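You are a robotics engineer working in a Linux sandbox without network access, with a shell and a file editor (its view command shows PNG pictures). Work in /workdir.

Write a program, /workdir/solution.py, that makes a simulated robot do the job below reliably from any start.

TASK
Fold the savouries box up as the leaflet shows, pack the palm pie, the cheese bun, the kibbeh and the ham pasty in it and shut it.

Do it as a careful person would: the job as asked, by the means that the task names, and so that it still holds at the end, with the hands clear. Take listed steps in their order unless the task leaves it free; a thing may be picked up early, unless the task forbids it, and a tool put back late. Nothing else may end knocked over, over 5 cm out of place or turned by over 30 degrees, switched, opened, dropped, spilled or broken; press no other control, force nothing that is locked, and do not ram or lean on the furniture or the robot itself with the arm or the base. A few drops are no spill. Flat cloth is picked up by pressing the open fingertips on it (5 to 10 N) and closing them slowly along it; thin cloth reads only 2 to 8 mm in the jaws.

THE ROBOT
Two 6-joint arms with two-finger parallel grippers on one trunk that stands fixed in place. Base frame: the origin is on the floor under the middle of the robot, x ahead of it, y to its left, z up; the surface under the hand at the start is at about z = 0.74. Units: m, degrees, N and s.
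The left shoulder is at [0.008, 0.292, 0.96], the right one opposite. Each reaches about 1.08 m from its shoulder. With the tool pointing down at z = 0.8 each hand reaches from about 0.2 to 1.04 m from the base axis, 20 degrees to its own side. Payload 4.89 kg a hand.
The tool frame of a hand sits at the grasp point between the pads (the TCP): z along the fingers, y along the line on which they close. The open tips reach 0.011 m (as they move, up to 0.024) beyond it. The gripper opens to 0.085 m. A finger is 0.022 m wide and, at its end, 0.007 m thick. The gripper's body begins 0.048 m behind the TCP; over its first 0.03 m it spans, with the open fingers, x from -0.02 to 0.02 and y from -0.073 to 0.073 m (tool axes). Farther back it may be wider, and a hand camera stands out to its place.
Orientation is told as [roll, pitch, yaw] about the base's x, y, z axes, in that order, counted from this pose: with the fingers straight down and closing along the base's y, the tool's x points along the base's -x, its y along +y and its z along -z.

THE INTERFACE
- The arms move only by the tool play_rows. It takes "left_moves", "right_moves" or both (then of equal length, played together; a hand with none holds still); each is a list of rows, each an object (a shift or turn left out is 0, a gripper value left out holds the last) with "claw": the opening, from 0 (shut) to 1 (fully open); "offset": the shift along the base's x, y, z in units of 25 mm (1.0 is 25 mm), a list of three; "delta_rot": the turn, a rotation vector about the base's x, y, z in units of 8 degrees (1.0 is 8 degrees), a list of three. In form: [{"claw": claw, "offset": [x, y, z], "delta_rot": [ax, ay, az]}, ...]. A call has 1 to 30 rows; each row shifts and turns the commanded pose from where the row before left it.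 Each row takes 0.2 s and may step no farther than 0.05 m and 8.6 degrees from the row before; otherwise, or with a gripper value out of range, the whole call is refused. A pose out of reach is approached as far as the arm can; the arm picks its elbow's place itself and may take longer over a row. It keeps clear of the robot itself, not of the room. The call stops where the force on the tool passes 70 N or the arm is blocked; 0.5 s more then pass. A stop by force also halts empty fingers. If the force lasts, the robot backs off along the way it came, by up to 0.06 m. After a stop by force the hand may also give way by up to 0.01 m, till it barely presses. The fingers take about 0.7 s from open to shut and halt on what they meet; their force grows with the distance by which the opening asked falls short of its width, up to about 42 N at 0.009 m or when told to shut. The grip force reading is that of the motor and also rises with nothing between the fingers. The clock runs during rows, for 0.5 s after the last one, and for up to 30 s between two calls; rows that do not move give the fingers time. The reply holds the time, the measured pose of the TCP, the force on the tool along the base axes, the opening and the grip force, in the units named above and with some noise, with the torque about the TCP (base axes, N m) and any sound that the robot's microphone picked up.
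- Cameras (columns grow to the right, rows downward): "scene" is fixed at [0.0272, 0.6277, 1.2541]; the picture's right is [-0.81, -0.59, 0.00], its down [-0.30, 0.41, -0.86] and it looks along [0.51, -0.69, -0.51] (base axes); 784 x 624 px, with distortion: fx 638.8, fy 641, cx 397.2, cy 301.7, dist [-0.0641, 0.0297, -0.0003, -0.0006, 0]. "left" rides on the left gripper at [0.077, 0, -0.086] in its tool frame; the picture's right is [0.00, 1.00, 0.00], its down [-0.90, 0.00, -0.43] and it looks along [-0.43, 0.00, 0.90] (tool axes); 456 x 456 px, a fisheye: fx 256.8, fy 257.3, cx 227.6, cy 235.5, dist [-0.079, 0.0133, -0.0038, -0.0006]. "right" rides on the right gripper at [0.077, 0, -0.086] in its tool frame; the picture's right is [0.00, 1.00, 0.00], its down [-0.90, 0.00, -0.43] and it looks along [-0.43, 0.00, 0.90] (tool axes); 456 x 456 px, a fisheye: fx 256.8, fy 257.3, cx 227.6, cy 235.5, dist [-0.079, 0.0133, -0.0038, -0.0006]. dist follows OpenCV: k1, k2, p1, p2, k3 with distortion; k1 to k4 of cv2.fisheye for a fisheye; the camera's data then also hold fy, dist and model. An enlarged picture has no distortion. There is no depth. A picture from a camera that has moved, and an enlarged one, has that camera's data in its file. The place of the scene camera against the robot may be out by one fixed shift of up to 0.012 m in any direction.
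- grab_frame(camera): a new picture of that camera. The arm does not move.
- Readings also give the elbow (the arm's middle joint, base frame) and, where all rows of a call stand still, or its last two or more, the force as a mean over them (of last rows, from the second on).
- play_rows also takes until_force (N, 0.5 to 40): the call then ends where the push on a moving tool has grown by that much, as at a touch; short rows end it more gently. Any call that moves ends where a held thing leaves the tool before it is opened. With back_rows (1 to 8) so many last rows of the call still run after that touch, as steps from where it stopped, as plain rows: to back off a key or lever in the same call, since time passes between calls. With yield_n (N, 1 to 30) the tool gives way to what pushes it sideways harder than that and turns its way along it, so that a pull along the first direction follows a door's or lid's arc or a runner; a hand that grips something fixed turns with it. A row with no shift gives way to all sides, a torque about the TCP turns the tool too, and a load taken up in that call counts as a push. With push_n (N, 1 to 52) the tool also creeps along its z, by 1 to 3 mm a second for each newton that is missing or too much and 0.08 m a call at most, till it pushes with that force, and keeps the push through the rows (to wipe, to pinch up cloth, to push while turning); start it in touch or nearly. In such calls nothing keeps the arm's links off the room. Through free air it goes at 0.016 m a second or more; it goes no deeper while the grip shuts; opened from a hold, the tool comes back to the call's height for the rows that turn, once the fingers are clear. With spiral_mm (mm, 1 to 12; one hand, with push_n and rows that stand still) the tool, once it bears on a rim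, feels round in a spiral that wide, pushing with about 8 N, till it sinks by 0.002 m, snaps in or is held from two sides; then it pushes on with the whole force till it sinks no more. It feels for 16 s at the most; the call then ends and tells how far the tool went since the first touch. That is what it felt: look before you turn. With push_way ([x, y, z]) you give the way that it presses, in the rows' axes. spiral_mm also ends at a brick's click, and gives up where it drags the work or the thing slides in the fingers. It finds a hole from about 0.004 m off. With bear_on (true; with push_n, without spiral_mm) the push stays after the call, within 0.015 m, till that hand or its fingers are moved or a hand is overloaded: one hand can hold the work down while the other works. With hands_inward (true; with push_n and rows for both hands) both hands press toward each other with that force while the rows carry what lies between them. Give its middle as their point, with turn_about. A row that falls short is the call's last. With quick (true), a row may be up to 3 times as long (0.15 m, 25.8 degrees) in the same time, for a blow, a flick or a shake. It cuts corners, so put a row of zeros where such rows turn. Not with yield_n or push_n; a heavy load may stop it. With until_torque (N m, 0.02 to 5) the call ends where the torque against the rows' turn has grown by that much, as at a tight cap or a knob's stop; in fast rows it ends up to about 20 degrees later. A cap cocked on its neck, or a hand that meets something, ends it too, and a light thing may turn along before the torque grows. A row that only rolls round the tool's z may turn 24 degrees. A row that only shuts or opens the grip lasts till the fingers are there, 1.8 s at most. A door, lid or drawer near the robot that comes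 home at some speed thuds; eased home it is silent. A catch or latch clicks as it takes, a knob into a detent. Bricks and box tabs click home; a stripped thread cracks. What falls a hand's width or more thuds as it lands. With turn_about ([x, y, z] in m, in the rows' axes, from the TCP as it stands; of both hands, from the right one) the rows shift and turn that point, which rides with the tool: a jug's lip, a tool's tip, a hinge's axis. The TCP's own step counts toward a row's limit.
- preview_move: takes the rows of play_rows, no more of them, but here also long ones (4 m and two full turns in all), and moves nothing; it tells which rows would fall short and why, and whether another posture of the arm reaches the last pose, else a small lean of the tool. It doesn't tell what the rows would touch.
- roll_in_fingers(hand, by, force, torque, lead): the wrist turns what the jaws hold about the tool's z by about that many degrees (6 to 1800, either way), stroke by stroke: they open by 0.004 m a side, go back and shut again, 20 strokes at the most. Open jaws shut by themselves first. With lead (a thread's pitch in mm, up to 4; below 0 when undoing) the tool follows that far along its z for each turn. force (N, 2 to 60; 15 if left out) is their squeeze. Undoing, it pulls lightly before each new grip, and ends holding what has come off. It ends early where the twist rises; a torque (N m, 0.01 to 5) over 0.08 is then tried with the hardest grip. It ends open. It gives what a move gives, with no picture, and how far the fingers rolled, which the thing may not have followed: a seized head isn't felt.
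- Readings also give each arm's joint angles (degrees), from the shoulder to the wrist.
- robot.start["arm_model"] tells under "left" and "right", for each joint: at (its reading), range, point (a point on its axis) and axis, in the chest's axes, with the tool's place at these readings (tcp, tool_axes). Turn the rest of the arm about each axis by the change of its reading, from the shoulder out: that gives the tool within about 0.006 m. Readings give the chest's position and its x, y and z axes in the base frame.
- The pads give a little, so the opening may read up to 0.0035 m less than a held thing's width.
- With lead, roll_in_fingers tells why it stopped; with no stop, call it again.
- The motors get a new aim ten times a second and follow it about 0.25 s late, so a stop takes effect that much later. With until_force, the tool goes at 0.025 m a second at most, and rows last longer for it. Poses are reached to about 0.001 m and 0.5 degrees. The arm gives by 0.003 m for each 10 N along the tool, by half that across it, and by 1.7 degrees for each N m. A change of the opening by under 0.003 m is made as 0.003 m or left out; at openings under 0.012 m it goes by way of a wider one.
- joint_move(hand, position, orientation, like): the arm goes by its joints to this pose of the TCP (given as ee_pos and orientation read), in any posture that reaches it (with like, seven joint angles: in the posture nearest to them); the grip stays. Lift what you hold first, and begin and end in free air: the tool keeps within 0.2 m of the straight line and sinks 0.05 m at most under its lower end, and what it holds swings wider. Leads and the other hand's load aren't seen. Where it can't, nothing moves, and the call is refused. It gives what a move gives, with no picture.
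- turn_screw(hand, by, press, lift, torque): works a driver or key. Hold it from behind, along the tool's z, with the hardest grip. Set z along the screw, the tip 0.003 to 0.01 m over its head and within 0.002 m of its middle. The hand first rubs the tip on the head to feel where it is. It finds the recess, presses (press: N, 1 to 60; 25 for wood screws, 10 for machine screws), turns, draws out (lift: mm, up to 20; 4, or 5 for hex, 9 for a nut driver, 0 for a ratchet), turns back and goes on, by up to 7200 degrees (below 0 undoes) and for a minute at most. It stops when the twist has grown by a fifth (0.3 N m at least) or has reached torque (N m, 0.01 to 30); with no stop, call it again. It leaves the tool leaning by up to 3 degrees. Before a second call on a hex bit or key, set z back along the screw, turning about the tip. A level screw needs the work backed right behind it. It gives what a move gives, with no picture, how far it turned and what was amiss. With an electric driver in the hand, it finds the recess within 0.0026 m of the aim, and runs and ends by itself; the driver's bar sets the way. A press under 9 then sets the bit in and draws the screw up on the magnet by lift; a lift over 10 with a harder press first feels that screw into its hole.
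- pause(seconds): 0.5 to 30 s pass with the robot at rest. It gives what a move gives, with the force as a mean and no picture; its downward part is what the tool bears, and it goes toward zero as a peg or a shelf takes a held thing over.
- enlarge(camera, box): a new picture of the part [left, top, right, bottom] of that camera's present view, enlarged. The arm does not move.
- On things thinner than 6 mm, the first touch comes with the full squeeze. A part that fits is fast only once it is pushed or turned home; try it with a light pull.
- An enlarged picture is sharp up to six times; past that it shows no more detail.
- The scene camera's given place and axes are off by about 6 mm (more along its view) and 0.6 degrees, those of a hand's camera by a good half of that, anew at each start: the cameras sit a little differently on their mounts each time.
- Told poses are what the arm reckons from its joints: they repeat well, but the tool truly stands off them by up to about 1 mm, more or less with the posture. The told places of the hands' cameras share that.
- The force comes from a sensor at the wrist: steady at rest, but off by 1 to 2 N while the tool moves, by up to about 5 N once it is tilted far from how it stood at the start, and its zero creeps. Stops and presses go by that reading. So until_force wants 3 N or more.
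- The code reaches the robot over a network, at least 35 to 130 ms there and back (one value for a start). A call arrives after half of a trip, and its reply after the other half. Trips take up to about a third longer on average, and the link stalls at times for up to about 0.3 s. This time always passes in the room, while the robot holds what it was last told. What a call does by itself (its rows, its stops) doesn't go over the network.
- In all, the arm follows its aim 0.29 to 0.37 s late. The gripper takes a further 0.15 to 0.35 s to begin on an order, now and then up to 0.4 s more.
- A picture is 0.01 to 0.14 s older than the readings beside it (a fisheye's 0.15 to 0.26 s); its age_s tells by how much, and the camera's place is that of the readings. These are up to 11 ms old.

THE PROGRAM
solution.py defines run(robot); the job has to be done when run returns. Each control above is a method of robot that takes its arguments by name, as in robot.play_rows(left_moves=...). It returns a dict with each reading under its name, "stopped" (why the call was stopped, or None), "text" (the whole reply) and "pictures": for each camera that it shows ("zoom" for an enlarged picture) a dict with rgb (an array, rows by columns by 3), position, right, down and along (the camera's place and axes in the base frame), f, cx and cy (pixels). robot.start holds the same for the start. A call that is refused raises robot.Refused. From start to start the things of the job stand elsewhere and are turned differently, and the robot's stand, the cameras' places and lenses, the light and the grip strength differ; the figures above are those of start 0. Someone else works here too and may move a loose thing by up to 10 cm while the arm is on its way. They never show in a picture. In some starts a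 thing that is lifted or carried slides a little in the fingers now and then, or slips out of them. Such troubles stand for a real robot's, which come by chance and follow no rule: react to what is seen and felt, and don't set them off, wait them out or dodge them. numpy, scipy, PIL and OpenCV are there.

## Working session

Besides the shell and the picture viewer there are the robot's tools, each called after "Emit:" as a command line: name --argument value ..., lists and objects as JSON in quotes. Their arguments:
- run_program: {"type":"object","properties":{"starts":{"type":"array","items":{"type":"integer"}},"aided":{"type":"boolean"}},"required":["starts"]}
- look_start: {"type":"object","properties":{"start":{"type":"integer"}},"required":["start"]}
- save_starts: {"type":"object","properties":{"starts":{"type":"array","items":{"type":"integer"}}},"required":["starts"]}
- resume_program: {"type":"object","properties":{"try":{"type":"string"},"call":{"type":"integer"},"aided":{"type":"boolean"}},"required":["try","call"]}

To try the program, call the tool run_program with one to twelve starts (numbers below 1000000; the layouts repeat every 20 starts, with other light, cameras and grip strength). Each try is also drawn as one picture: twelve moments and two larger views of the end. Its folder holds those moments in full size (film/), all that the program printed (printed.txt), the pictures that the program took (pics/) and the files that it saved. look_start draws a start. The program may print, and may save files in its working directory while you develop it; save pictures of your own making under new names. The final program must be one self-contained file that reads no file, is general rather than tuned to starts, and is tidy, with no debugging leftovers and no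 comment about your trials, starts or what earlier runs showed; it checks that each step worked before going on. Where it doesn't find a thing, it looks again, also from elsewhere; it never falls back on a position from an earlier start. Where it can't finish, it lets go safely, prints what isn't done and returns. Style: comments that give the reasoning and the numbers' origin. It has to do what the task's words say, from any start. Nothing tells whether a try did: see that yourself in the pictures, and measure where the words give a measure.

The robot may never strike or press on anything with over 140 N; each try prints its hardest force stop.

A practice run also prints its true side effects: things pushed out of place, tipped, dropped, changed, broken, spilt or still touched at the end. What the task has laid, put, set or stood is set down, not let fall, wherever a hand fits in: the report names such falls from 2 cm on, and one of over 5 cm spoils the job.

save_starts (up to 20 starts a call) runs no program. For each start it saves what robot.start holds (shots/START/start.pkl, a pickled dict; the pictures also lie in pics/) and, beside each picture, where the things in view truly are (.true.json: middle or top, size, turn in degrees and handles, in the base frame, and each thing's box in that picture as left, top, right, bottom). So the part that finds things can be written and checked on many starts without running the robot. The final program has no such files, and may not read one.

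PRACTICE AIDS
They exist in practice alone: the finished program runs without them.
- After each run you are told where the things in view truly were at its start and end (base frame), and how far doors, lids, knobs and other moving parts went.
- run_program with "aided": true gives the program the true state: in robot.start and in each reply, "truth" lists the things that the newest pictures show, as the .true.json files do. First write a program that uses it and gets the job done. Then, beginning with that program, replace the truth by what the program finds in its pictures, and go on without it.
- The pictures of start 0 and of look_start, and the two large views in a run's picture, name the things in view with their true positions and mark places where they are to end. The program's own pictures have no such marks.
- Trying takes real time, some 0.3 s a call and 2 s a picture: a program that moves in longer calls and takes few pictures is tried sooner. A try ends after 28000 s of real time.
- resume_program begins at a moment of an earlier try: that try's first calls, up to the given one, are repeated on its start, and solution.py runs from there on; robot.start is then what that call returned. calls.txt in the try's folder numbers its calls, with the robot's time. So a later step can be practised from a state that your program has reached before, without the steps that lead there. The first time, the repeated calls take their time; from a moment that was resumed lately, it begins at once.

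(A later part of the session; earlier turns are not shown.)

View /workdir/my/check_a.png

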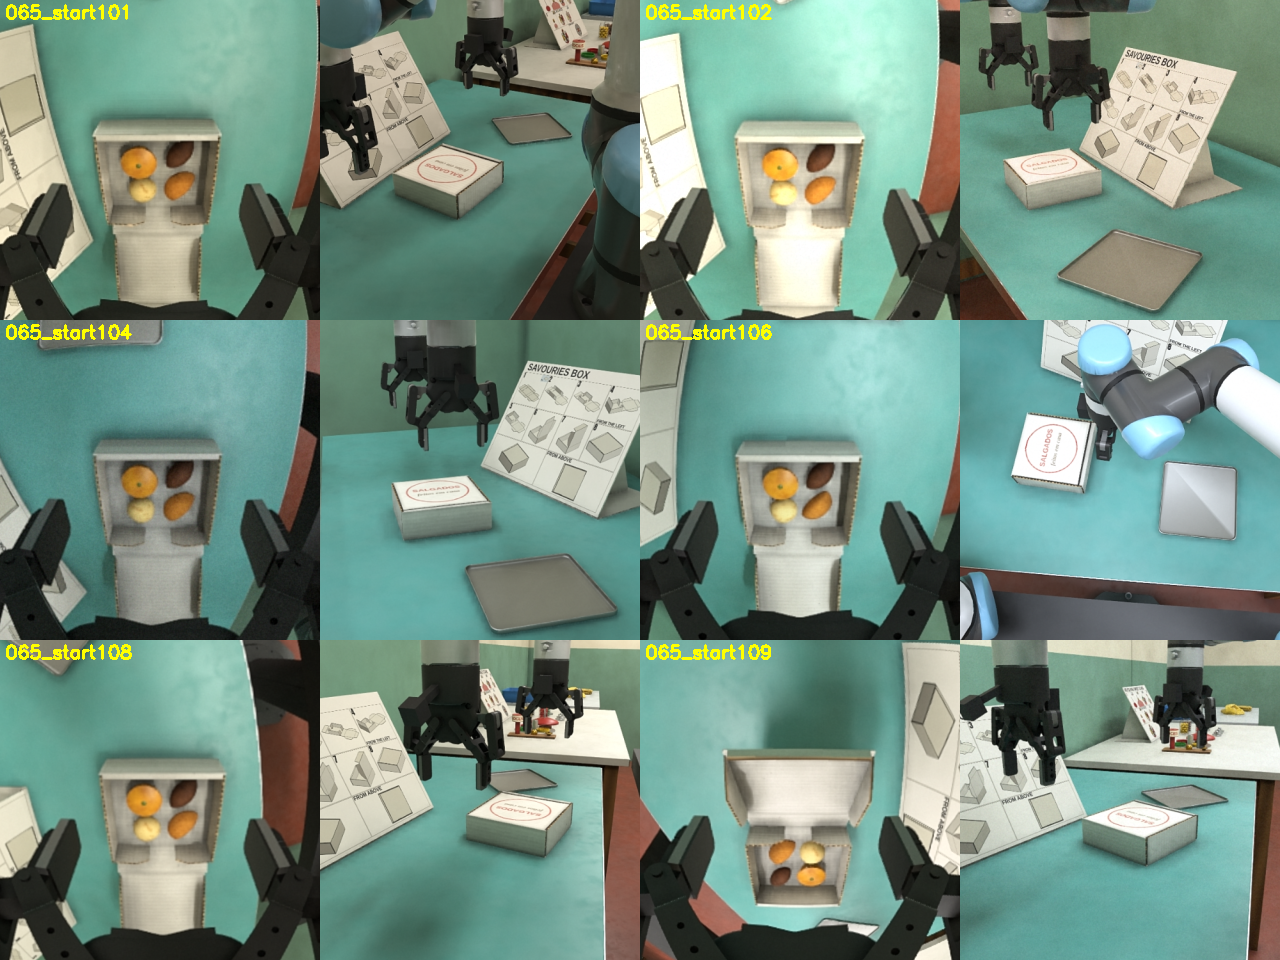

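View /workdir/my/check_b.png

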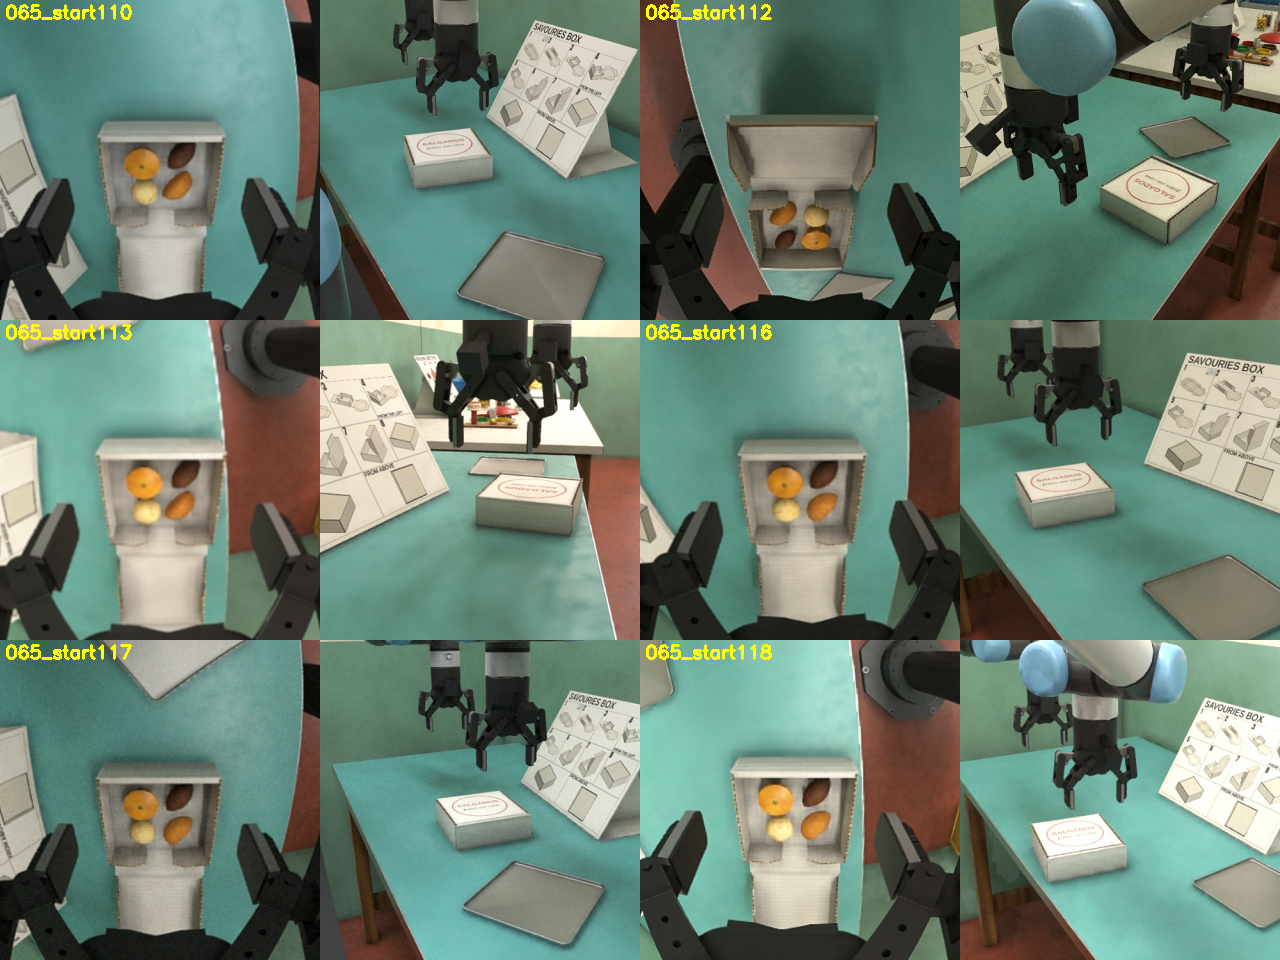

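```bash
cd /workdir && cat src/c_vision.py
```

```text
# ----------------------------------------------------------------------------------------------
# Seeing: the white card is told from the teal table by colour, and the model is laid on its edges.
# ----------------------------------------------------------------------------------------------

TEAL_STEP = 0.48  # log of (green + blue) / red is this much higher on the table than on the card
MOUNT_ERROR = {'scene': (6, 0.6), 'left': (4, 0.4), 'right': (4, 0.4)}  # from the task


def square(size):
    return np.ones((size, size), np.uint8)


def without_specks(mask, size):
    return cv2.morphologyEx(np.uint8(mask), cv2.MORPH_OPEN, square(size))


class View:
    """A picture, its camera, and the correction of that camera's mount (shift and turn)."""

    def __init__(self, camera, picture, mount):
        self.camera, self.picture, self.mount = camera, picture, mount
        self.place = np.array(picture['position']) * 1000
        self.axes = np.stack([picture[k] for k in ('right', 'down', 'along')], 1)
        self.rgb = np.asarray(picture['rgb'], np.float32)
        red, cyan = self.rgb[..., 0] + 10, self.rgb[..., 1:].mean(2) + 10
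        ratio, light = np.log(cyan / red), self.rgb.mean(2)
        # The table fills much of any picture, so it gives the colour cast and the exposure.
        table = (ratio > 0.15) & (light > 50)
        if table.sum() < 500:
            table = light > 50
        level = np.percentile(ratio[table], 70)
        self.light = light / np.median(light[table])  # table 1, card 1.6, the hands under 0.5
        self.teal = (ratio - level) / TEAL_STEP + 1  # table 1, card 0, food and floor below
        blue = cv2.blur(np.log((self.rgb[..., 2] + 10) / (self.rgb[..., 1] + 10)), (3, 3))
        self.blue = blue - np.median(blue[table & (self.teal > 0.8)])  # the arms' caps are at 0.2
        self.bare = (self.teal > 0.68) & (self.light > 0.5) & (abs(self.blue) < 0.1)
        self.card = (abs(self.teal) < 0.45) & (self.light > 0.7)
        # Linear in the pixel values, and zero on card in any shade: blur leaves its edges in place.
        self.tint = cyan - red * np.exp(level - TEAL_STEP)
        # Change of shade and of colour from pixel to pixel, by columns and by rows, off the hands.
        shades = np.float32(np.dstack([np.log(self.light + 0.1), ratio]))
        slopes = np.dstack(np.gradient(cv2.GaussianBlur(shades, (0, 0), 0.8), axis=(1, 0)))
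        hands = cv2.dilate(without_specks(self.light < 0.45, 5), square(9))
        self.slopes = slopes * (hands == 0)[..., None]

    def project(self, points, mount=None):
        """Pixels of world points; those beyond the lens's field fall off the picture."""
        mount = self.mount if mount is None else mount
        tilt = Rotation.from_rotvec(np.radians(mount[3:])).as_matrix()
        x, y, z = np.moveaxis(((points - self.place) @ self.axes - mount[:3]) @ tilt, -1, 0)
        k, off = self.picture['dist'], np.hypot(x, y) + 1e-9
        angle = np.minimum(np.arctan2(off, z), 1.2)
        if self.picture['model'] == 'fisheye':
            scale = angle * np.polyval([*k[3::-1], 1], angle ** 2) / off
            u, v = x * scale, y * scale
        else:
            u, v = x / off * np.tan(angle), y / off * np.tan(angle)
            r2 = np.minimum(u * u + v * v, 1.5)
            scale = np.polyval([k[4], k[1], k[0], 1], r2)
            u, v = (u * scale + 2 * k[2] * u * v + k[3] * (r2 + 2 * u * u),
                    v * scale + 2 * k[3] * u * v + k[2] * (r2 + 2 * v * v))
        p = self.picture
        return np.stack([p['f'] * u + p['cx'], p['fy'] * v + p['cy']], -1)

    def at(self, image, pixels):
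        pixels = np.asarray(pixels, np.float32)
        return cv2.remap(image.astype(np.float32), pixels[..., 0], pixels[..., 1], cv2.INTER_LINEAR)

    def cover(self, rings):
        """Mask of the pixels covered by flat polygons."""
        mask = np.zeros(self.light.shape, np.uint8)
        for ring in rings:
            # A ring behind the lens would come out as one round the whole picture.
            if (ring.mean(0) - self.place) @ self.axes[:, 2] > 0:
                cv2.fillPoly(mask, [np.int32(np.round(self.project(ring) * 8))], 1, shift=3)
        return mask


def find_edges(view, box, reach):
    """Pair points on the model's silhouette with card-to-table edges up to `reach` pixels off.

    Gives the points (panel numbers and flat coordinates), the edges' pixels and their normals.
    """
    frames, found = box.frames(), []
    for number, name in enumerate(PANELS):
        axes, shift = frames[name]
        points, normals = RIMS[name]
        eye = (view.place - shift) @ axes
        for z, face in ((0, -Z), (CARD, Z)):
            # An edge is on a panel's silhouette if just one of the two faces it joins is seen.
            sight = eye - points - Z * z
            keep = (sight @ face > 0) != (np.sum(sight * normals, 1) > 0)
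            flat, normal = points[keep] + Z * z, normals[keep]
            near = np.stack([flat, flat + np.cross(Z, normal), flat + normal + face], 1)
            found.append((np.full(len(flat), number), flat, near @ axes.T + shift))
    numbers, flat, near = map(np.concatenate, zip(*found))
    pixel, along, outward = np.moveaxis(view.project(near), 1, 0)
    normal = (along - pixel)[:, ::-1] * (1, -1)
    normal *= np.sign(np.sum(normal * (outward - pixel), 1))[:, None]
    normal /= np.linalg.norm(normal, axis=1, keepdims=True) + 1e-9

    def profile(image, steps):
        return view.at(image, pixel[:, None] + normal[:, None] * steps[:, None])

    clear = profile(view.cover(box.faces()), vec(2, 3, 4.5)).max(1) < 0.5
    steps = np.arange(-reach - 3, reach + 3.1, 0.5)
    tint, teal, light = (profile(image, steps) for image in (view.tint, view.teal, view.light))
    inside, outside = slice(0, -12), slice(12, None)  # three pixels to either side of each place
    is_edge = ((teal[:, outside] > 0.65) & (teal[:, outside] - teal[:, inside] > 0.4)
               & (teal[:, inside] > -0.5) & (np.minimum(light[:, inside], light[:, outside]) > 0.5))
    rise = (tint[:, 8:-4] - tint[:, 4:-8]) * is_edge * (1 - 0.3 * abs(steps[6:-6]) / reach)
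    best = rise.argmax(1)
    window = np.take_along_axis(tint, best[:, None] + np.arange(13), 1)
    low, high = window[:, :2].mean(1), window[:, -2:].mean(1)
    share = np.clip((window - low[:, None]) / np.maximum(high - low, 1)[:, None], 0, 1)
    offset = steps[best + 6] + (0.5 - share).sum(1) * 0.5
    good = clear & (rise.max(1) > 8) & (best > 0) & (best < rise.shape[1] - 1)
    return numbers[good], flat[good], (pixel + normal * offset[:, None])[good], normal[good]


@dataclass
class Fit:
    box: Box
    edges: int  # how many edge points agree with it
    doubt: dict  # standard error of 'x', 'y', 'yaw' and of each crease that was left free


def fit_box(box, views, loose=(), slack=3, calibrate=False, reaches=(10, 5, 3, 2)):
    """Move the model, and bend its `loose` creases, till its silhouette lies on the edges seen.

    With `calibrate` the cameras' mounts are corrected along with it: a blank of known size, seen
    with the hand turned several ways, fixes all six errors of a mount.
    """
    mounts = {view.camera: view.mount for view in views} if calibrate else {}
    names = ['x', 'y', 'yaw', *loose]
    shape = [box.x, box.y, box.yaw, *(box.bend.get(name, 0) for name in loose)]
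    # Where the edges say little, each value is drawn toward `start`, within its `spread`.
    start = vec(*shape, *np.zeros(6 * len(mounts)))
    spread = vec(30, 30, 10, *[slack] * len(loose), *np.repeat([MOUNT_ERROR[c] for c in mounts], 3))
    values = vec(*shape, *np.ravel(list(mounts.values())))

    def unpack(v):
        return (Box(*v[:3], {**box.bend, **dict(zip(loose, v[3:]))}),
                dict(zip(mounts, v[len(names):].reshape(-1, 6))))

    def misses(v, edges):
        model, trial = unpack(v)
        frames = model.frames()
        axes, shifts = (np.array([frames[name][i] for name in PANELS]) for i in (0, 1))
        return np.concatenate([
            np.sum(normal * (view.project(np.einsum('nij,nj->ni', axes[n], flat) + shifts[n],
                                          trial.get(view.camera)) - pixel), 1)
            for view, (n, flat, pixel, normal) in zip(views, edges)])

    for reach in reaches:
        edges = [find_edges(view, unpack(values)[0], reach) for view in views]
        miss = misses(values, edges)
        steps = np.eye(len(values)) / 100
        slopes = np.stack([misses(values + step, edges) - miss for step in steps], 1) * 100
        change = np.zeros(len(values))
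        for _ in range(6):
            # Wrong pairs fade out. Neighbours share their errors, so each counts as 1.5 px.
            weight = 1 / (1 + ((miss + slopes @ change) / (reach / 3)) ** 2) ** 2 / 1.5 ** 2
            normal = slopes.T * weight @ slopes + np.diag(spread ** -2.0)
            pull = slopes.T @ (weight * miss) + (values - start) / spread ** 2
            change = -np.linalg.solve(normal, pull)
        values += change
        for camera, mount in unpack(values)[1].items():
            mounts[camera][:] = mount
    doubt = dict(zip(names, np.sqrt(np.diag(np.linalg.inv(normal)))))
    return Fit(unpack(values)[0], int(np.sum(abs(miss + slopes @ change) < 1)), doubt)


# A map of the table in cells of 4 mm, over all that the arms reach. Rows run along y.
CELL, CORNER = 4.0, vec(0, -800)
CELLS = np.stack([*np.meshgrid(np.arange(0, 1200, CELL), np.arange(-800, 1000, CELL)),
                  np.full((450, 300), TABLE)], -1)


def table_map(views):
    """For each cell, how many views show bare table there and how many something like card."""
    counts = np.zeros((2, *CELLS.shape[:2]), np.float32)
    for view in views:
        pixels = view.project(CELLS)
        counts += [view.at(mask, pixels) > 0.6 for mask in (view.bare, view.card)]
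    return counts


def match_shape(evidence, rings, yaws):
    """Where a flat shape best covers +1 on the map with -1 round it: score (up to 1), x, y, yaw."""
    size = int(max(np.linalg.norm(ring[:, :2], axis=1).max() for ring in rings) / CELL) + 6
    padded = cv2.copyMakeBorder(np.float32(evidence), *[size] * 4, cv2.BORDER_CONSTANT)
    best = (-1, 0, 0, 0)
    for yaw in yaws:
        shape = np.zeros((2 * size + 1,) * 2, np.uint8)
        for ring in rings:
            corners = ring[:, :2] @ turn(Z, yaw)[:2, :2].T / CELL + size
            cv2.fillPoly(shape, [np.int32(np.round(corners))], 1)
        # The bands just inside and outside the outline tell most about where it lies.
        within, around = shape - cv2.erode(shape, square(9)), cv2.dilate(shape, square(9)) - shape
        pattern = np.float32(0.15 * shape / shape.sum() + 0.35 * within / within.sum()
                             - 0.5 * around / around.sum())
        _, score, _, cell = cv2.minMaxLoc(cv2.matchTemplate(padded, pattern, cv2.TM_CCORR))
        best = max(best, (score, *(CORNER + vec(*cell) * CELL), yaw))
    return best


def outline_evidence(view, rims, box, settled):
    """How well a picture shows each of many outlines (from Box.rims), in mm of clear edge.

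    A raised panel often stands before other card or the floor. Its brown cut edge and its shade
    still show, so any kind of edge counts, but little where the `settled` panels account for it.
    """
    explained = np.zeros(view.light.shape, np.uint8)
    start, further = box.rims(settled)
    dashes = np.stack([start + (further - start) * mm for mm in (-2.5, 2.5)], 1)
    cv2.polylines(explained, np.int32(np.round(view.project(dashes))), False, 1, 4)
    pixel, along = np.moveaxis(view.project(rims), 1, 0)
    length = np.linalg.norm(along - pixel, axis=-1) + 1e-9
    way = (along - pixel) / length[..., None]
    slopes = view.at(view.slopes, pixel).reshape(*length.shape, 2, 2)
    across, lengthwise = (np.linalg.norm(np.einsum('...i,...ij->...j', w, slopes), axis=-1)
                          for w in (way[..., ::-1] * (1, -1), way))
    edge = np.clip((across - lengthwise) / 0.06, 0, 1)
    evidence = edge * (1 - 0.7 * view.at(explained, pixel)) - (1 - edge) * view.at(view.bare, pixel)
    in_sight = ~box.hides(settled, view.place, rims[:, 0])
    return np.sum(evidence * np.minimum(length, 1) * in_sight, 1) * 2.5


def sweep_creases(box, aims, views):
    """Bend creases, from the base outward, to where their panels' outlines show best.

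    None stays much past the bend that was aimed at. A narrow wall is easily mistaken, so four
    guesses are kept for the next panel to decide.
    """
    unknown, guesses = [name for name in PANELS if name in aims], [(0, box)]
    while unknown:
        name = unknown.pop(0)
        angles = np.arange(-4, aims[name] + 35, 1.5)
        riders, adrift = [name], set(unknown)
        for other, panel in PANELS.items():
            if panel.parent in adrift:
                adrift.add(other)
            elif panel.parent in riders and other not in adrift:
                riders.append(other)
        further = []
        for score, guess in guesses:
            rims = np.array([guess.bent({name: angle}).rims(riders) for angle in angles])
            settled = [other for other in PANELS if other not in (*riders, *adrift)]
            worth = score + sum(outline_evidence(view, rims, guess, settled) for view in views)
            # Where little is seen, the expected bend stands.
            worth -= 1.2 * np.minimum(abs(angles - box.bend.get(name, 0)), 40)
            peaks = np.flatnonzero(worth == maximum_filter1d(worth, 7))
            further += [(worth[i], guess.bent({name: angles[i]})) for i in peaks]
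        guesses = sorted(further, key=lambda entry: -entry[0])[:4 if adrift else 1]
    return guesses[0][1]


def share_on_bare(box, views):
    """The share of the model that lies where the pictures show bare table: near 0 if it fits."""
    inside = [view.bare[cv2.erode(view.cover(box.faces()), square(5)) > 0] for view in views]
    return np.concatenate(inside + [[True]]).mean()


def search_box(box, view):
    """Find the box anywhere on the table, from the shape that it hides as seen from one camera."""
    eye = view.place
    cast = [box.to_box(eye + (ring - eye) * (eye[2] - TABLE) / (eye[2] - ring[:, 2:]))
            for ring in box.faces()]
    bare, card = table_map([view])
    return Box(*match_shape(card - bare, cast, box.yaw + np.arange(-60, 61, 4))[1:], box.bend)


def whereabouts(box, views):
    """Where the box may have gone. With its back crease bent it rests on its base or its lid."""
    other = box.bent({'base': 0 if box.bend.get('base') else box.bend.get('back wall', 0)})
    return [search_box(shape, view) for shape in (box, other) for view in views]


def oblong(half_x, half_y):
    return vec(half_x, half_y) * [(1, 1), (-1, 1), (-1, -1), (1, -1)]


class Room:
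    """What limits the work: the table's edges, the tray, and the leaflet leaning on its stand."""
    TRAY = 90, 90, 36  # half sizes, and the height with the food on it
    TRAY_FLOOR = 4
    LEAFLET = 96.5, 210, 265  # its board rises from the edge at -x and leans back 1 in 2

    def __init__(self):
        self.edges = self.tray = self.leaflet = None

    def update(self, views, box):
        """Whatever these views do not show well stays where it was last seen."""
        taken = np.zeros(CELLS.shape[:2], np.uint8)
        for ring in box.faces():
            cv2.fillPoly(taken, [np.int32((ring[:, :2] - CORNER) / CELL)], 1)
        if self.edges is None:
            # The table is the hull of the bare patch round the box, as the hands see it from above.
            bare = without_specks(table_map([v for v in views if v.camera in HANDS])[0] > 0, 3)
            labels = cv2.connectedComponents(bare | cv2.dilate(taken, square(7)))[1]
            patch = (labels == labels[taken > 0][0]) & (bare > 0)
            self.edges = ConvexHull(CELLS[patch][:, :2]).equations
        # A cell that any view shows bare is free, whatever hides it from the others.
        bare, card = table_map(views)
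        evidence = np.where(bare + taken > 0, -1, np.sign(card)) * (self.on_table(CELLS) > 0)
        score, *pose = match_shape(evidence, [oblong(*self.TRAY[:2])], range(-45, 45, 3))
        if score > 0.6:
            self.tray = Box(*pose)
        score, *pose = match_shape(evidence, [oblong(*self.LEAFLET[:2])], range(-90, 90, 2))
        if score > 0.3:  # it may reach over the table's far edge
            self.leaflet = Box(*pose)
            if self.leaflet.to_box(box.origin)[0] > 0:
                self.leaflet.yaw += 180

    def on_table(self, points):
        """How far inside the table's edges points are."""
        return -np.max(points[..., :2] @ self.edges[:, :2].T + self.edges[:, 2], -1)

    def clearance(self, points):
        """How far points are from the tray and the leaflet."""
        x, y, z = np.moveaxis(self.tray.to_box(points), -1, 0)
        tray = np.maximum(np.maximum(abs(x), abs(y)) - self.TRAY[0], z - self.TRAY[2])
        x, y, z = np.moveaxis(self.leaflet.to_box(points), -1, 0)
        deep, wide, high = self.LEAFLET
        return np.minimum(tray, np.max([z / 2 - x - deep, x - deep, abs(y) - wide, z - high], 0))


# Typical (teal, blue) of things in the pictures. Brightness is left out: the hands cast shadows.
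# The second orange is the gloss on the pie.
COLOURS = (('table', 1, 0), ('grey', 0, 0), ('orange', -1.4, -0.8), ('orange', -1.05, -0.55),
           ('yellow', -0.57, -0.39), ('brown', -1.06, -0.28))


@dataclass(frozen=True)
class Food:
    name: str
    colour: str
    length: float
    width: float
    waist: float  # the height above its foot at which it is widest
    touch: float  # the opening at which the pads hold it
    squeeze: float  # the least that the grip then reads
    grip: float  # height of the fingertips above its foot: below its widest, or it slips out
    slot: tuple  # x, y and the way of its long axis in the box

    @property
    def round(self):
        return self.length < self.width + 5


# The slots leave 9 mm between the things, the opened fingers and the room that wings and flap take.
# The pie and the bun give 3 mm to a newton. The pasty's round side ends in a thin, low edge.
FOODS = (Food('palm pie', 'orange', 54, 53, 21, 49.3, 0.7, 6, (27, -23, 47)),
         Food('cheese bun', 'yellow', 45, 45, 14, 41.5, 0.5, 6, (25, 35, 75)),
         Food('kibbeh', 'brown', 62, 33, 14, 31.7, 1.4, 6, (-33, -32, 52)),
         Food('ham pasty', 'orange', 62, 37, 10, 35.9, 1.7, 0.8, (-32, 30, 51)))


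def colour_mask(view, *colours):
    nearest = np.argmin([np.hypot(view.teal - teal, 1.5 * (view.blue - blue))
                         for _, teal, blue in COLOURS], 0)
    return np.array([name in colours for name, _, _ in COLOURS])[nearest]


def find_food(view, food, foot, room):
    """Where a thing whose foot is at this height lies, with x along its length; None if unseen."""
    mask, level = colour_mask(view, food.colour), Z * (foot + food.waist)
    evidence = (2 * view.at(mask, view.project(CELLS + level)) - 1) * (room.on_table(CELLS) > 0)
    half = vec(food.length, food.width) / 2
    outline = np.stack(cs(np.arange(0, 360, 15)), 1) * half
    grid = np.stack([*np.mgrid[-42:43, -42:43], np.zeros((85, 85))], -1)
    within = np.sum((grid[..., :2] / (half + 7)) ** 2, -1) < 1
    for _ in range(2):
        score, *pose = match_shape(evidence, [outline], [0] if food.round else range(0, 180, 15))
        if score < 0.55:
            break
        place = Box(*pose)
        for _ in range(3):
            points = place.to_world(grid) + level
            points = points[within & (view.at(mask, view.project(points)) > 0.5)][:, :2]
            spreads, axes = np.linalg.eigh(np.cov(points.T))
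            place = Box(*points.mean(0), heading(axes[:, 1]))
        # An ellipse is four standard deviations across. Its width tells the pasty from the pie.
        if abs(4 * np.sqrt(spreads[0]) - food.width) < 8:
            return place
        evidence[np.linalg.norm(CELLS - place.origin, axis=-1) < 30] = -1
    return None
```

```bash
cd /workdir && cat src/e_paths.py src/f_plan.py
```

```text
# ----------------------------------------------------------------------------------------------
# The fingers' paths for each fold, in the box frame.
#
# The card is light, so one hand presses it to the table while the other folds. A crease gives at
# about 0.18 N m and springs back to about 0.62 * (the angle it was bent to - 15), so each is bent
# well past where it has to stay. The front hand works from the -y end, the back hand from +y.
# ----------------------------------------------------------------------------------------------

FRONT, BACK = -1, 1
RISE = Way(above=125)  # with the TCP this high the fingertips pass over the walls
PRESS = 8  # arm, finger and card give this much to a push of about 14 N on an edge


def park(end, away=0, height=190):
    """Above its own end of the box, where a hand's camera sees all of it."""
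    y = -140 - away if end == FRONT else 260
    return [Way(above=height - 20), Way(vec(0, y, height), tool(Y * end), OPEN)]


@dataclass(eq=False)
class Hold:
    """Shut fingers pressed on the card at x = 0, with the wrist leaning out of the other's way."""
    y: float
    end: int
    lean: float
    camera: np.ndarray
    press: float = 42

    def at(self, z, **pace):
        return tip_at((0, self.y, CARD + z), tool(self.camera, Y * self.end, self.lean), 0, **pace)

    def path(self):
        return [self.at(125), self.at(15), self.at(5), self.at(-5, step=7)]


SIDE_HOLDS = {end: Hold(45 * end, end, 22, Y * end) for end in (FRONT, BACK)}
BACK_HOLD = Hold(45, BACK, 30, -X)  # edgewise, to pass between the two back ears
WALL_HOLD = Hold(118, BACK, 30, -X, 35)
LID_HOLD = Hold(165, FRONT, 22, -Y)


@dataclass
class Lever:
    """A panel that lies flat, to be raised by the pad of the outer finger.

    No finger gets under card on a table. The pad is pressed against the panel's edge instead, hard
    enough for friction to carry the edge up. The crease then stays bent a little, and there is
    room to push from beneath.
    """
    name: object
    crease: np.ndarray
    out: np.ndarray
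    length: float
    camera: np.ndarray
    width: float = 47  # keeps the other finger, which the lean lifts, off the card

    def pad(self, r, z, lean=6, **pace):
        """The pad's tip `r` outside the crease and `z` above the table."""
        return tip_at(self.crease + self.out * r + Z * z, tool(self.camera, self.out, lean),
                      self.width, self.out, **pace)

    def hover(self):
        return self.pad(self.length + 8, 130)

    def press_edge(self, sink=0):
        """Slide the pad along the table, aiming PRESS mm past the edge."""
        edge = self.length
        return [RISE, self.hover(), self.pad(edge + 8, 12), self.pad(edge + 8, 4),
                self.pad(edge + 7, -0.7, rows=2), self.pad(edge - PRESS, -0.7 - sink, step=5)]

    def lift(self, top, squeeze, z):
        """Carry the edge round the crease, aiming `squeeze` inside its circle and a bit ahead."""
        return [self.pad((self.length - squeeze - min(1.5, a / 6)) * cs(a)[0],
                         z + (self.length - squeeze * 0.8) * cs(a)[1] + min(1.5, a * 0.35))
                for a in np.arange(0, top + 0.1, 2.5)]

    def get_under(self, top):
        """Let go of the lifted edge and come back in beneath it."""
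        edge, (c, s) = self.length, cs(top)
        return [self.pad(edge * c + 8, edge * s + 1, rows=2), self.pad(edge + 5, edge * s * 0.6),
                self.pad(edge + 5, 2.5, rows=2), self.pad(edge, 2.5)]

    def bend(self, angle, raised=0, **pace):
        """Where the pad holds the panel at an angle: first under its edge, then tip on its back."""
        c, s = cs(angle)
        if angle < 84:
            below = np.interp(angle, (10, 84), (7, 10))  # how far up the pad the edge sits
            lead = np.interp(angle, (10, 45, 75), (4, 3, 0))  # for the give of the arm
            r, z = self.length * c + 1.5 * s - lead - 0.1 * below, 1.5 + self.length * s - below
        else:
            r, z = (self.length - 9) * c + 1.5 * s, 1.5 + (self.length - 9) * s - 1.5 * c
        return self.pad(r, z + raised, **pace)

    def push_over(self, peak):
        return [self.bend(a) for a in (*range(10, 45, 5), *range(45, peak - 3, 9), peak)]

    def push_again(self, rest, peak, dwell):
        """Bend a panel that stands at `rest` once more, and hold it there: the crease creeps."""
        first = int(np.clip(rest - 25, 10, 70))
        return [RISE, self.bend(first, 100), self.bend(first, 20), self.bend(first, step=10),
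                *[self.bend(a) for a in range(first + 8, peak - 6, 9)], self.bend(peak, rows=3),
                Way(rows=dwell)]

    def let_back(self, peak):
        angles = np.arange(peak - 15, 0.62 * peak - 35, -15)
        return [*map(self.bend, angles), Way(by=Z * 30), RISE]

    def outline(self, peak):
        return self.press_edge() + self.push_over(peak)


def side_lever(sx, end):
    return Lever(('side', sx), vec(HALF * sx, 35 * end, 0), X * sx, WALL, Y * end)


def wing_lever(sx):
    return Lever(('wing', sx), vec(LID_HALF * sx, 240, 0), X * sx, 46, Y)


def inner_lever(camera):
    return Lever('inner wall', vec(0, -138, 0), -Y, 56, camera)


def front_lever(camera):
    return Lever('front wall', vec(0, -HALF, 0), -Y, 112.4, camera)


FLAP_LEVER = Lever('flap', vec(0, LID_END, 0), Y, 45.4, -X)


def ear_path(sx, sy, side=62):
    """Sweep an ear in with the back of the inner finger, then pinch it flat against its side.

    The push is low down and far out on the ear. Else the side, whose crease is already broken,
    would give way instead.
    """
    def at(inward, along, width, z=20, lean=8, **pace):
        leaning = turn(np.cross(Z, X * sx), lean) @ vec(-inward * sx, along * sy, z)
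        return tip_at(vec(HALF * sx, EAR * sy, 1.5) + leaning, tool(Y * sy, X * sx, lean), width,
                      -X * sx, **pace)

    # It starts upright and nearly shut, which keeps the wrist close to the box. The fingers lag
    # behind the arm, so they get time wherever the opening changes.
    clear = -WALL * cs(side)[0] - 21
    descend = [RISE, at(clear, 52, 14, 110, 0), Way(rows=2), at(clear, 52, 14, 25, 0),
               at(clear, 52, 14, 12, 0)]
    sweep = [at(-14, 52, 14, 9, step=10), at(2, 51, 14, 8, step=8), at(15, 43, 14, 10, step=8),
             at(22, 32, 14, 16, step=8)]
    pinch = [at(22, 28, 50, rows=4), Way(rows=4), at(24, -24, 50, step=10), Way(rows=2),
             at(10.5, -26, 12, rows=4), Way(rows=4)]
    return [*descend, *sweep, *pinch, at(24, -24, 50, rows=4), at(24, -24, 50, 70, step=20), RISE]


def front_chain(wall, top, inner, r=52.5):
    """(Outward, up) from the front crease to a point `r` along the inner wall, at these bends."""
    return (vec(0, 1.5) + 53 * vec(*cs(wall)) + 6.9 * vec(*cs(wall + top))
            + r * vec(*cs(wall + top + inner)))


def raise_front_path(camera):
    """Push the lifted inner wall round till the front wall, which follows it, stands up."""
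    def at(wall, rest, below, push):
        c, s = cs(wall + rest)
        if wall + rest < 90:
            r, z = front_chain(wall, 0.4 * rest, 0.6 * rest) - vec(0.1, 1) * below
        else:
            r, z = front_chain(wall, 0.4 * rest, 0.6 * rest, 52.5 - below)
        return pad(r + 1.5 * s - 0.4 * push + 1, z - 1.5 * c)

    # The inner wall's crease gives first. At about 55 degrees the front wall's takes over.
    pad, edge = front_lever(camera).pad, front_lever(camera).length + 1
    return [pad(106, 40, rows=2), pad(edge + 3, 24), pad(edge + 5, 2.5, rows=2), pad(edge, 2.5),
            *[at(0, a, np.interp(a, (10, 50), (7, 13)), np.interp(a, (10, 50), (10, 4)))
              for a in range(10, 56, 5)],
            Way(rows=2), *[at(a, 55 - 0.1 * a, 13, 3) for a in range(4, 21, 4)],
            *[at(a, 55 - 0.2 * a, 13, 3) for a in range(25, 46, 5)],
            *[at(a, 55 - 0.25 * a, 13 + 0.2 * (a - 45), 2) for a in range(52, 95, 7)]]


def crease_top_path(camera):
    """Lean the front wall in on the ears and push just above its top, to break the upper crease."""
    def at(wall, top, inner, r, push=0, **pace):
        behind = vec(*cs(wall + top + inner + 90)) * (1.5 - 0.4 * push)
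        return front_lever(camera).pad(*(front_chain(wall, top, inner, r) - behind), 16, **pace)

    # The ears stop the wall at about 109 degrees. The pauses let the crease creep.
    lean_in = [at(75, 3, 25, 30, step=10), at(75, 3, 25, 10, step=10), at(85, 5, 25, 9),
               at(95, 6, 28, 9), at(103, 8, 30, 9, 3), at(109, 12, 34, 9, 8), Way(rows=3)]
    push = [at(109, 22, 36, 10, 10), at(109, 32, 36, 12, 10), at(109, 42, 36, 14, 9), Way(rows=3),
            at(109, 52, 34, 16, 8), at(109, 62, 32, 18, 7), at(109, 70, 30, 20, 6), Way(rows=6)]
    let_back = [at(100, 55, 25, 20), at(85, 45, 20, 20), at(70, 35, 18, 20), at(55, 25, 15, 20),
                at(40, 25, 15, 20)]
    return [*lean_in, *push, *let_back, Way(by=Z * 70), Way(above=150)]


def nudge_path(sx):
    """Push a side nearly upright. Its crease rubs, so it stays at 70 from there, not at 54."""
    def at(x, z, **pace):
        return tip_at((x * sx, -30, z), tool(-Y), 0, **pace)

    # The arm lags, so it waits till it is down: else the fingertips would land on the top edge.
    return [RISE, at(135, 115), Way(), at(135, 32), Way(rows=3), at(99, 32, step=12), Way(rows=2),
            at(125, 32, step=12), at(125, 115), Way()]


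def brace_path():
    """Stand both sides upright by pressing down on the bevels of the two back ears at once."""
    def at(angle, dz, **pace):
        c, s = cs(angle)
        x, z = HALF + 47.2 * c - 48 * s, 1.5 + 47.2 * s + 48 * c
        return tip_at((0, EAR, z + dz), tool(Y), min(OPEN, 2 * (x - 7)), **pace)

    return [RISE, at(73, 50), at(73, 8), at(73, 0, step=4), *[at(a, -2) for a in range(75, 88, 3)],
            at(90, -3), at(92, -10, rows=3), Way(rows=2)]


def roll_path(camera):
    """Take the front wall between the fingers and close them: the inner wall rolls down."""
    def at(r, z, lean, width, finger=-Y, **pace):
        return tip_at((0, -HALF - r, z), tool(camera, -Y, lean), width, finger, **pace)

    def span(wall, top, inner, down, r, **pace):
        # The outer tip on the front wall, `down` from its top; the inner tip on the inner wall.
        outer = vec(0, 1.5) + (53 - down) * vec(*cs(wall)) + 1.5 * vec(*cs(wall - 90))
        gap = front_chain(wall, top, inner, r) + 1.5 * vec(*cs(wall + top + inner - 90)) - outer
        return at(*outer, np.degrees(np.arctan2(gap[1], -gap[0])), np.hypot(*gap), **pace)

    def pinch(y, z, lean):
        # The inner tip at (y, z) from the front crease, the outer pad on the wall's top edge.
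        return at(-y, z, -lean, (y + 1.5) * cs(lean)[0] + (54.5 - z) * cs(lean)[1], Y, rows=2)

    # The inner tip follows a point on the inner wall as that swings about the top of the front.
    straddle = [at(50, 43, 35, 38, step=8), span(70, 45, 25, 2, 30, step=6),
                span(80, 58, 25, 6, 30, rows=2), span(87, 75, 25, 10, 30, rows=2), Way(rows=3),
                span(90, 90, 20, 14, 31, rows=2), span(90, 90, 32, 19, 32, rows=2)]
    close = [pinch(31.3, 32.2, 2), pinch(26.7, 28, 7), pinch(22.2, 25.2, 10), Way(rows=3),
             pinch(19.5, 25.3, 8.5), pinch(16.8, 25.5, 7), pinch(14.7, 26, 5),
             pinch(12.7, 26.3, 3.5), Way(rows=4), pinch(10, 26.8, 1.5), pinch(8, 27, 0)]
    return [Way(above=150), at(85, 120, 35, 38), at(75, 40, 35, 38), *straddle, *close, Way(rows=5),
            at(-3.3, 27, 0, 5, None, rows=4), Way(rows=2)]


def bite_path(camera, opening):
    """Pinch again lower down, where a weak grip has the leverage to drag the tabs over the base."""
    def at(z, width, gap, **pace):
        return tip_at((0, -HALF - CARD / 2 + gap / 2, z), tool(camera), width, **pace)

    wide = opening + 9
    return [at(27, wide, wide - 2, rows=2), Way(rows=2), at(13, wide, wide - 2, step=5), Way(),
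            at(13, 0, opening, rows=2), at(13, 0, 9.6, rows=5), Way(rows=4),
            at(13, 13, 9.6), Way(rows=2), at(27, 13, 9.6, step=5), Way(),
            at(27, 4, 9.6), Way(rows=3)]


def seat_way(camera, z, out=55, y=-77, lean=30, **pace):
    """Shut fingers on the top of the front wall, beside the pinching hand and off its camera."""
    return tip_at(vec(0, y, z) - camera * out, tool(-camera, -camera, lean), 0, **pace)


def seat_approach(camera):
    return [seat_way(camera, 105, 40, 130, 0), seat_way(camera, 78, 58, -10), seat_way(camera, 72)]


def seat_path(camera):
    # The hand may have to turn the long way round, so it first draws back from the other one.
    return [Way(by=Z * 20, step=8), RISE, Way(by=Y * 52), *seat_approach(camera),
            seat_way(camera, 56, step=4), seat_way(camera, 50, step=3), Way()]


def front_way(y, z, lean, **pace):
    """The front hand, wide open, with the sides of its fingertips toward the box."""
    c, s = cs(lean)
    return tip_at((0, y - 11 * c, z - 11 * s), tool(-Y, -Y, lean), 70, **pace)


def tipped(point, angle):
    """Where a point of the box's body is when that is tipped about the back crease."""
    crease = PANELS['base'].crease
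    return crease + turn(-X, angle) @ (point - crease)


def tip_over_path():
    """Fold the back crease by pushing the body over onto the held back wall, then ease it back."""
    def at(angle, gap, **pace):
        _, y, z = tipped(vec(0, -HALF - CARD / 2 - gap, 28), angle)
        return front_way(y, z, max(0, 20 - angle / 4), **pace)

    # Held at a right angle for 3 s, the crease stays at about 37 degrees.
    return [RISE, front_way(-105, 110, 20), at(0, 20), Way(rows=2), at(0, 3, step=8),
            at(0, -4, step=4), *[at(a, -4) for a in range(3, 94, 3)], Way(rows=15),
            *[at(a, -3) for a in range(88, 43, -4)], at(44, 15, step=5), Way(above=200, step=20)]


def straddle_way(lid, back=1, z=40, **pace):
    """The back hand astride the rear corner: one tip on the back wall, the other on the lid."""
    c, s = cs(lid)
    lean = 90 - lid + np.degrees(np.arcsin((1.5 * (1 - c) + (54.7 - z) * s) / OPEN))
    return tip_at((0, HALF + 1.5 + back, z), tool(-X, Y, lean), OPEN, Y, **pace)


def straddle_path():
    """Come under the end of the leaning lid, push it up and run down its back to the corner."""
    def at(r, angle, **pace):
        point = vec(0, HALF, 0) + r * vec(0, *cs(angle))
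        return tip_at(point, straddle_way(48).axes, OPEN, -Y, **pace)

    return [at(290, 42), at(232, 21), *[at(197, a, step=15) for a in range(25, 68, 6)],
            straddle_way(48, 100, step=12), straddle_way(48, 30, step=8), straddle_way(48, step=6)]


def side_grip_way(sx, end, tilt=0, lean=0, raised=0, width=0, **pace):
    """Fingers round the middle of a raised side: the one handle that the flat card offers."""
    axes = tool(Y * end, Y, tilt - lean)
    return tip_at(tipped(vec(HALF * sx, -10, 22), tilt) - axes[:, 2] * raised, axes, width, **pace)


# ----------------------------------------------------------------------------------------------
# Planning: where the box has to stand for the hands to reach round it and touch nothing else.
# ----------------------------------------------------------------------------------------------

def hands_for(yaw):
    """Which hand works from which end of the box: each from the end nearer to it."""
    return {FRONT: 'right', BACK: 'left'} if cs(yaw)[0] > 0 else {FRONT: 'left', BACK: 'right'}


def skew(yaw):
    """How far the box is from lying square before the robot, where the arms cross least."""
    return abs(wrap(2 * yaw)) / 2


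def hand_corners(way):
    """The outermost points of a hand: fingers, knuckles, their flare, the body and the camera."""
    half, tip = way.width / 2, tip_depth(way.width)
    corners = [(x, y * side, z) for side in (-1, 1) for x, y, z in (
        (11, half + 14, tip - 3), (-11, half + 14, tip - 3), (0, half + 32, tip - 44),
        (14, 63 + 0.3 * half, -72), (-14, 63 + 0.3 * half, -72),
        (100, 15, -86), (-55, 15, -85), (40, 40, -200), (-40, 40, -200))]
    return way.place + np.array(corners) @ way.axes.T


def hand_gap(points, way):
    """How far the nearest of these points is from a hand's fingers, knuckles, body and camera."""
    half, tip = way.width / 2, tip_depth(way.width)
    local = (points - way.place) @ way.axes
    local[:, 1] = abs(local[:, 1])
    blocks = (((-11, half, tip - 42), (11, half + 14, tip)),
              ((-14, half, tip - 60), (14, half + 32, tip - 42)),
              ((-20, 0, -100), (20, 76, -48)), ((-55, 0, -400), (100, 40, -85)))
    return min(np.maximum(low - local, local - high).max(1).min() for low, high in blocks)


def thinned(rows, cell):
    return rows[np.unique(np.round(rows / cell), axis=0, return_index=True)[1]]


def card_points(box):
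    """Points round all the panels as they are bent now, in the box frame."""
    return thinned(box.to_box(np.vstack(box.faces()[::2])), 14)


def upright_points(box):
    """Points all over the card that stands up from the table, in the world."""
    points = np.vstack([ring.mean(0) + (ring - ring.mean(0)) * share
                        for ring in box.faces()[1::2] for share in (1, 0.7, 0.4, 0.1)])
    return thinned(points[points[:, 2] > TABLE + 10], 5)


def placed(points, poses):
    """Points of the box frame in the world, for each of many poses (x, y, yaw)."""
    c, s = (v[:, None] for v in cs(poses[:, 2]))
    x, y, z = points.T
    return np.stack([poses[:, :1] + c * x - s * y, poses[:, 1:2] + s * x + c * y,
                     TABLE + z + 0 * c], -1)


def limb_room(place, stretch, twist):
    """The mm that an arm has to spare. Its last joint stops at 175; its shelf ends at x = 200."""
    return np.min([stretch - FOLDED, (STRETCHED - stretch) / 2, (173 - abs(twist)) * 3,
                   place[..., 0] - 230], 0)


def reach(phase, hands, poses):
    """For poses of the box, the mm that the arms have to spare along the waypoints of a phase."""
    turns = np.array([turn(Z, yaw) for yaw in poses[:, 2]]).reshape(-1, 1, 3, 3)
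    spare, wrists = [], []
    for end, ways in phase.items():
        tcp = placed(np.array([way.place for way in ways]), poses)
        stretch, twist, wrist = arm_posture(hands[end], tcp, turns @ [way.axes for way in ways])
        spare.append(limb_room(tcp, stretch, twist))
        wrists.append(wrist)
    # The robot refuses to bring the axes of the two wrists closer than about 95.
    for moving, still in permutations(wrists, 2):
        gaps = np.linalg.norm(moving[:, :, :, None] - still[:, -1:, None], axis=-1)
        spare.append(gaps.min((2, 3)) - 98)
    return np.hstack(spare).min(1)


class Needs:
    """What a step needs: room for its phases, and table under the base and the card up to a y.

    A phase is the waypoints of the hand at each end. One hand at a time goes along them.
    """

    def __init__(self, *phases, borne_to=HALF):
        self.phases = [{end: list({tuple(np.round(way.place / 12)): way
                                   for way in ways if way.place is not None}.values())
                        for end, ways in phase.items()} for phase in phases]
        self.borne = np.array([(x, y, 0) for x in (-60, 60) for y in (-HALF, borne_to)])
        self.corners = thinned(np.vstack([hand_corners(way) for phase in self.phases
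                                          for ways in phase.values() for way in ways]), 14)

    def margin(self, room, box, poses):
        """For poses (x, y, yaw) of the box, the mm to spare at the tightest spot."""
        margin = room.on_table(placed(self.borne, poses)).min(1)
        # The card may lie closer to other things than a hand may pass them.
        for points, bonus in ((card_points(box), 10), (self.corners, 0)):
            near = margin > -15
            gaps = room.clearance(placed(points, poses[near])).min(1)
            margin[near] = np.minimum(margin[near], gaps + bonus)
        for phase in self.phases:
            near = margin > -15
            margin[near] = np.minimum(margin[near], reach(phase, hands_for(box.yaw), poses[near]))
        return margin


@dataclass
class Either:
    """What a step needs that can be done in more than one way."""
    choices: list

    def margin(self, room, box, poses):
        return np.max([needs.margin(room, box, poses) for needs in self.choices], 0)


def front_needs(camera):
    """Locking the front wall, with the front hand's camera to this side."""
    return Needs({BACK: BACK_HOLD.path(),
                  FRONT: [*inner_lever(camera).press_edge(), *raise_front_path(camera),
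                          *nudge_path(-1), *nudge_path(1)]},
                 {BACK: brace_path(), FRONT: roll_path(camera)},
                 {BACK: seat_path(camera), FRONT: roll_path(camera)[-2:]})


def best_place(room, box, needs):
    """A pose that serves as many of the coming steps as any and can be slid to."""
    here = vec(box.x, box.y, box.yaw)
    # The grid spans the part of the table that both hands reach.
    yaws = 180 * round(box.yaw / 180) + np.arange(-35, 36, 5)
    poses = np.array(list(product(range(330, 720, 10), range(-150, 500, 15), yaws)), float)
    margin = needs[0].margin(room, box, poses)
    poses, margin = poses[margin > -8], margin[margin > -8]
    points = card_points(box)
    # The points are 14 apart, so a corner of the card may stand out by about that much.
    least = min(room.clearance(box.to_world(points)).min() - 1, 14)
    for share in np.linspace(0.1, 0.9, 9):
        clear = room.clearance(placed(points, here + (poses - here) * share)).min(1) > least
        poses, margin = poses[clear], margin[clear]
    for later in needs[1:]:
        keep = margin > 18
        both = np.minimum(margin[keep], later.margin(room, box, poses[keep]))
        if both.max(initial=0) <= 18:
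            break
        poses, margin = poses[keep], both
    worth = (np.minimum(margin, 32) - 0.15 * skew(poses[:, 2])
             - 0.02 * np.linalg.norm((poses - here) * (1, 1, 2), axis=1))
    return Box(*poses[worth.argmax()], box.bend) if len(poses) else box
```

```bash
cd /workdir && grep -nE "open\(|pickle|imwrite|imread|truth|np\.(save|load)|import os|import sys|print\(" solution.py; echo ---; grep -niE "#.*(trial|start [0-9]|earlier run|runs? |layout|debug|todo)" solution.py; echo ---; python3 my/lint.py; cmp solution.py my/solution_064.py && echo unchanged
```

```text
1894:                    print(f'{steps[0].name}: {trouble}')
1907:            print(f'The hands may not be clear: {trouble}')
1915:        print(f'Nothing is done: {trouble}')
1921:        print('Not done: ' + ', '.join(step.name for step in steps))
1923:        print('The box is folded, packed and shut.')
---
356:# A map of the table in cells of 4 mm, over all that the arms reach. Rows run along y.
---
unused def run
dups [] long 0 lines 1923
unchanged
```

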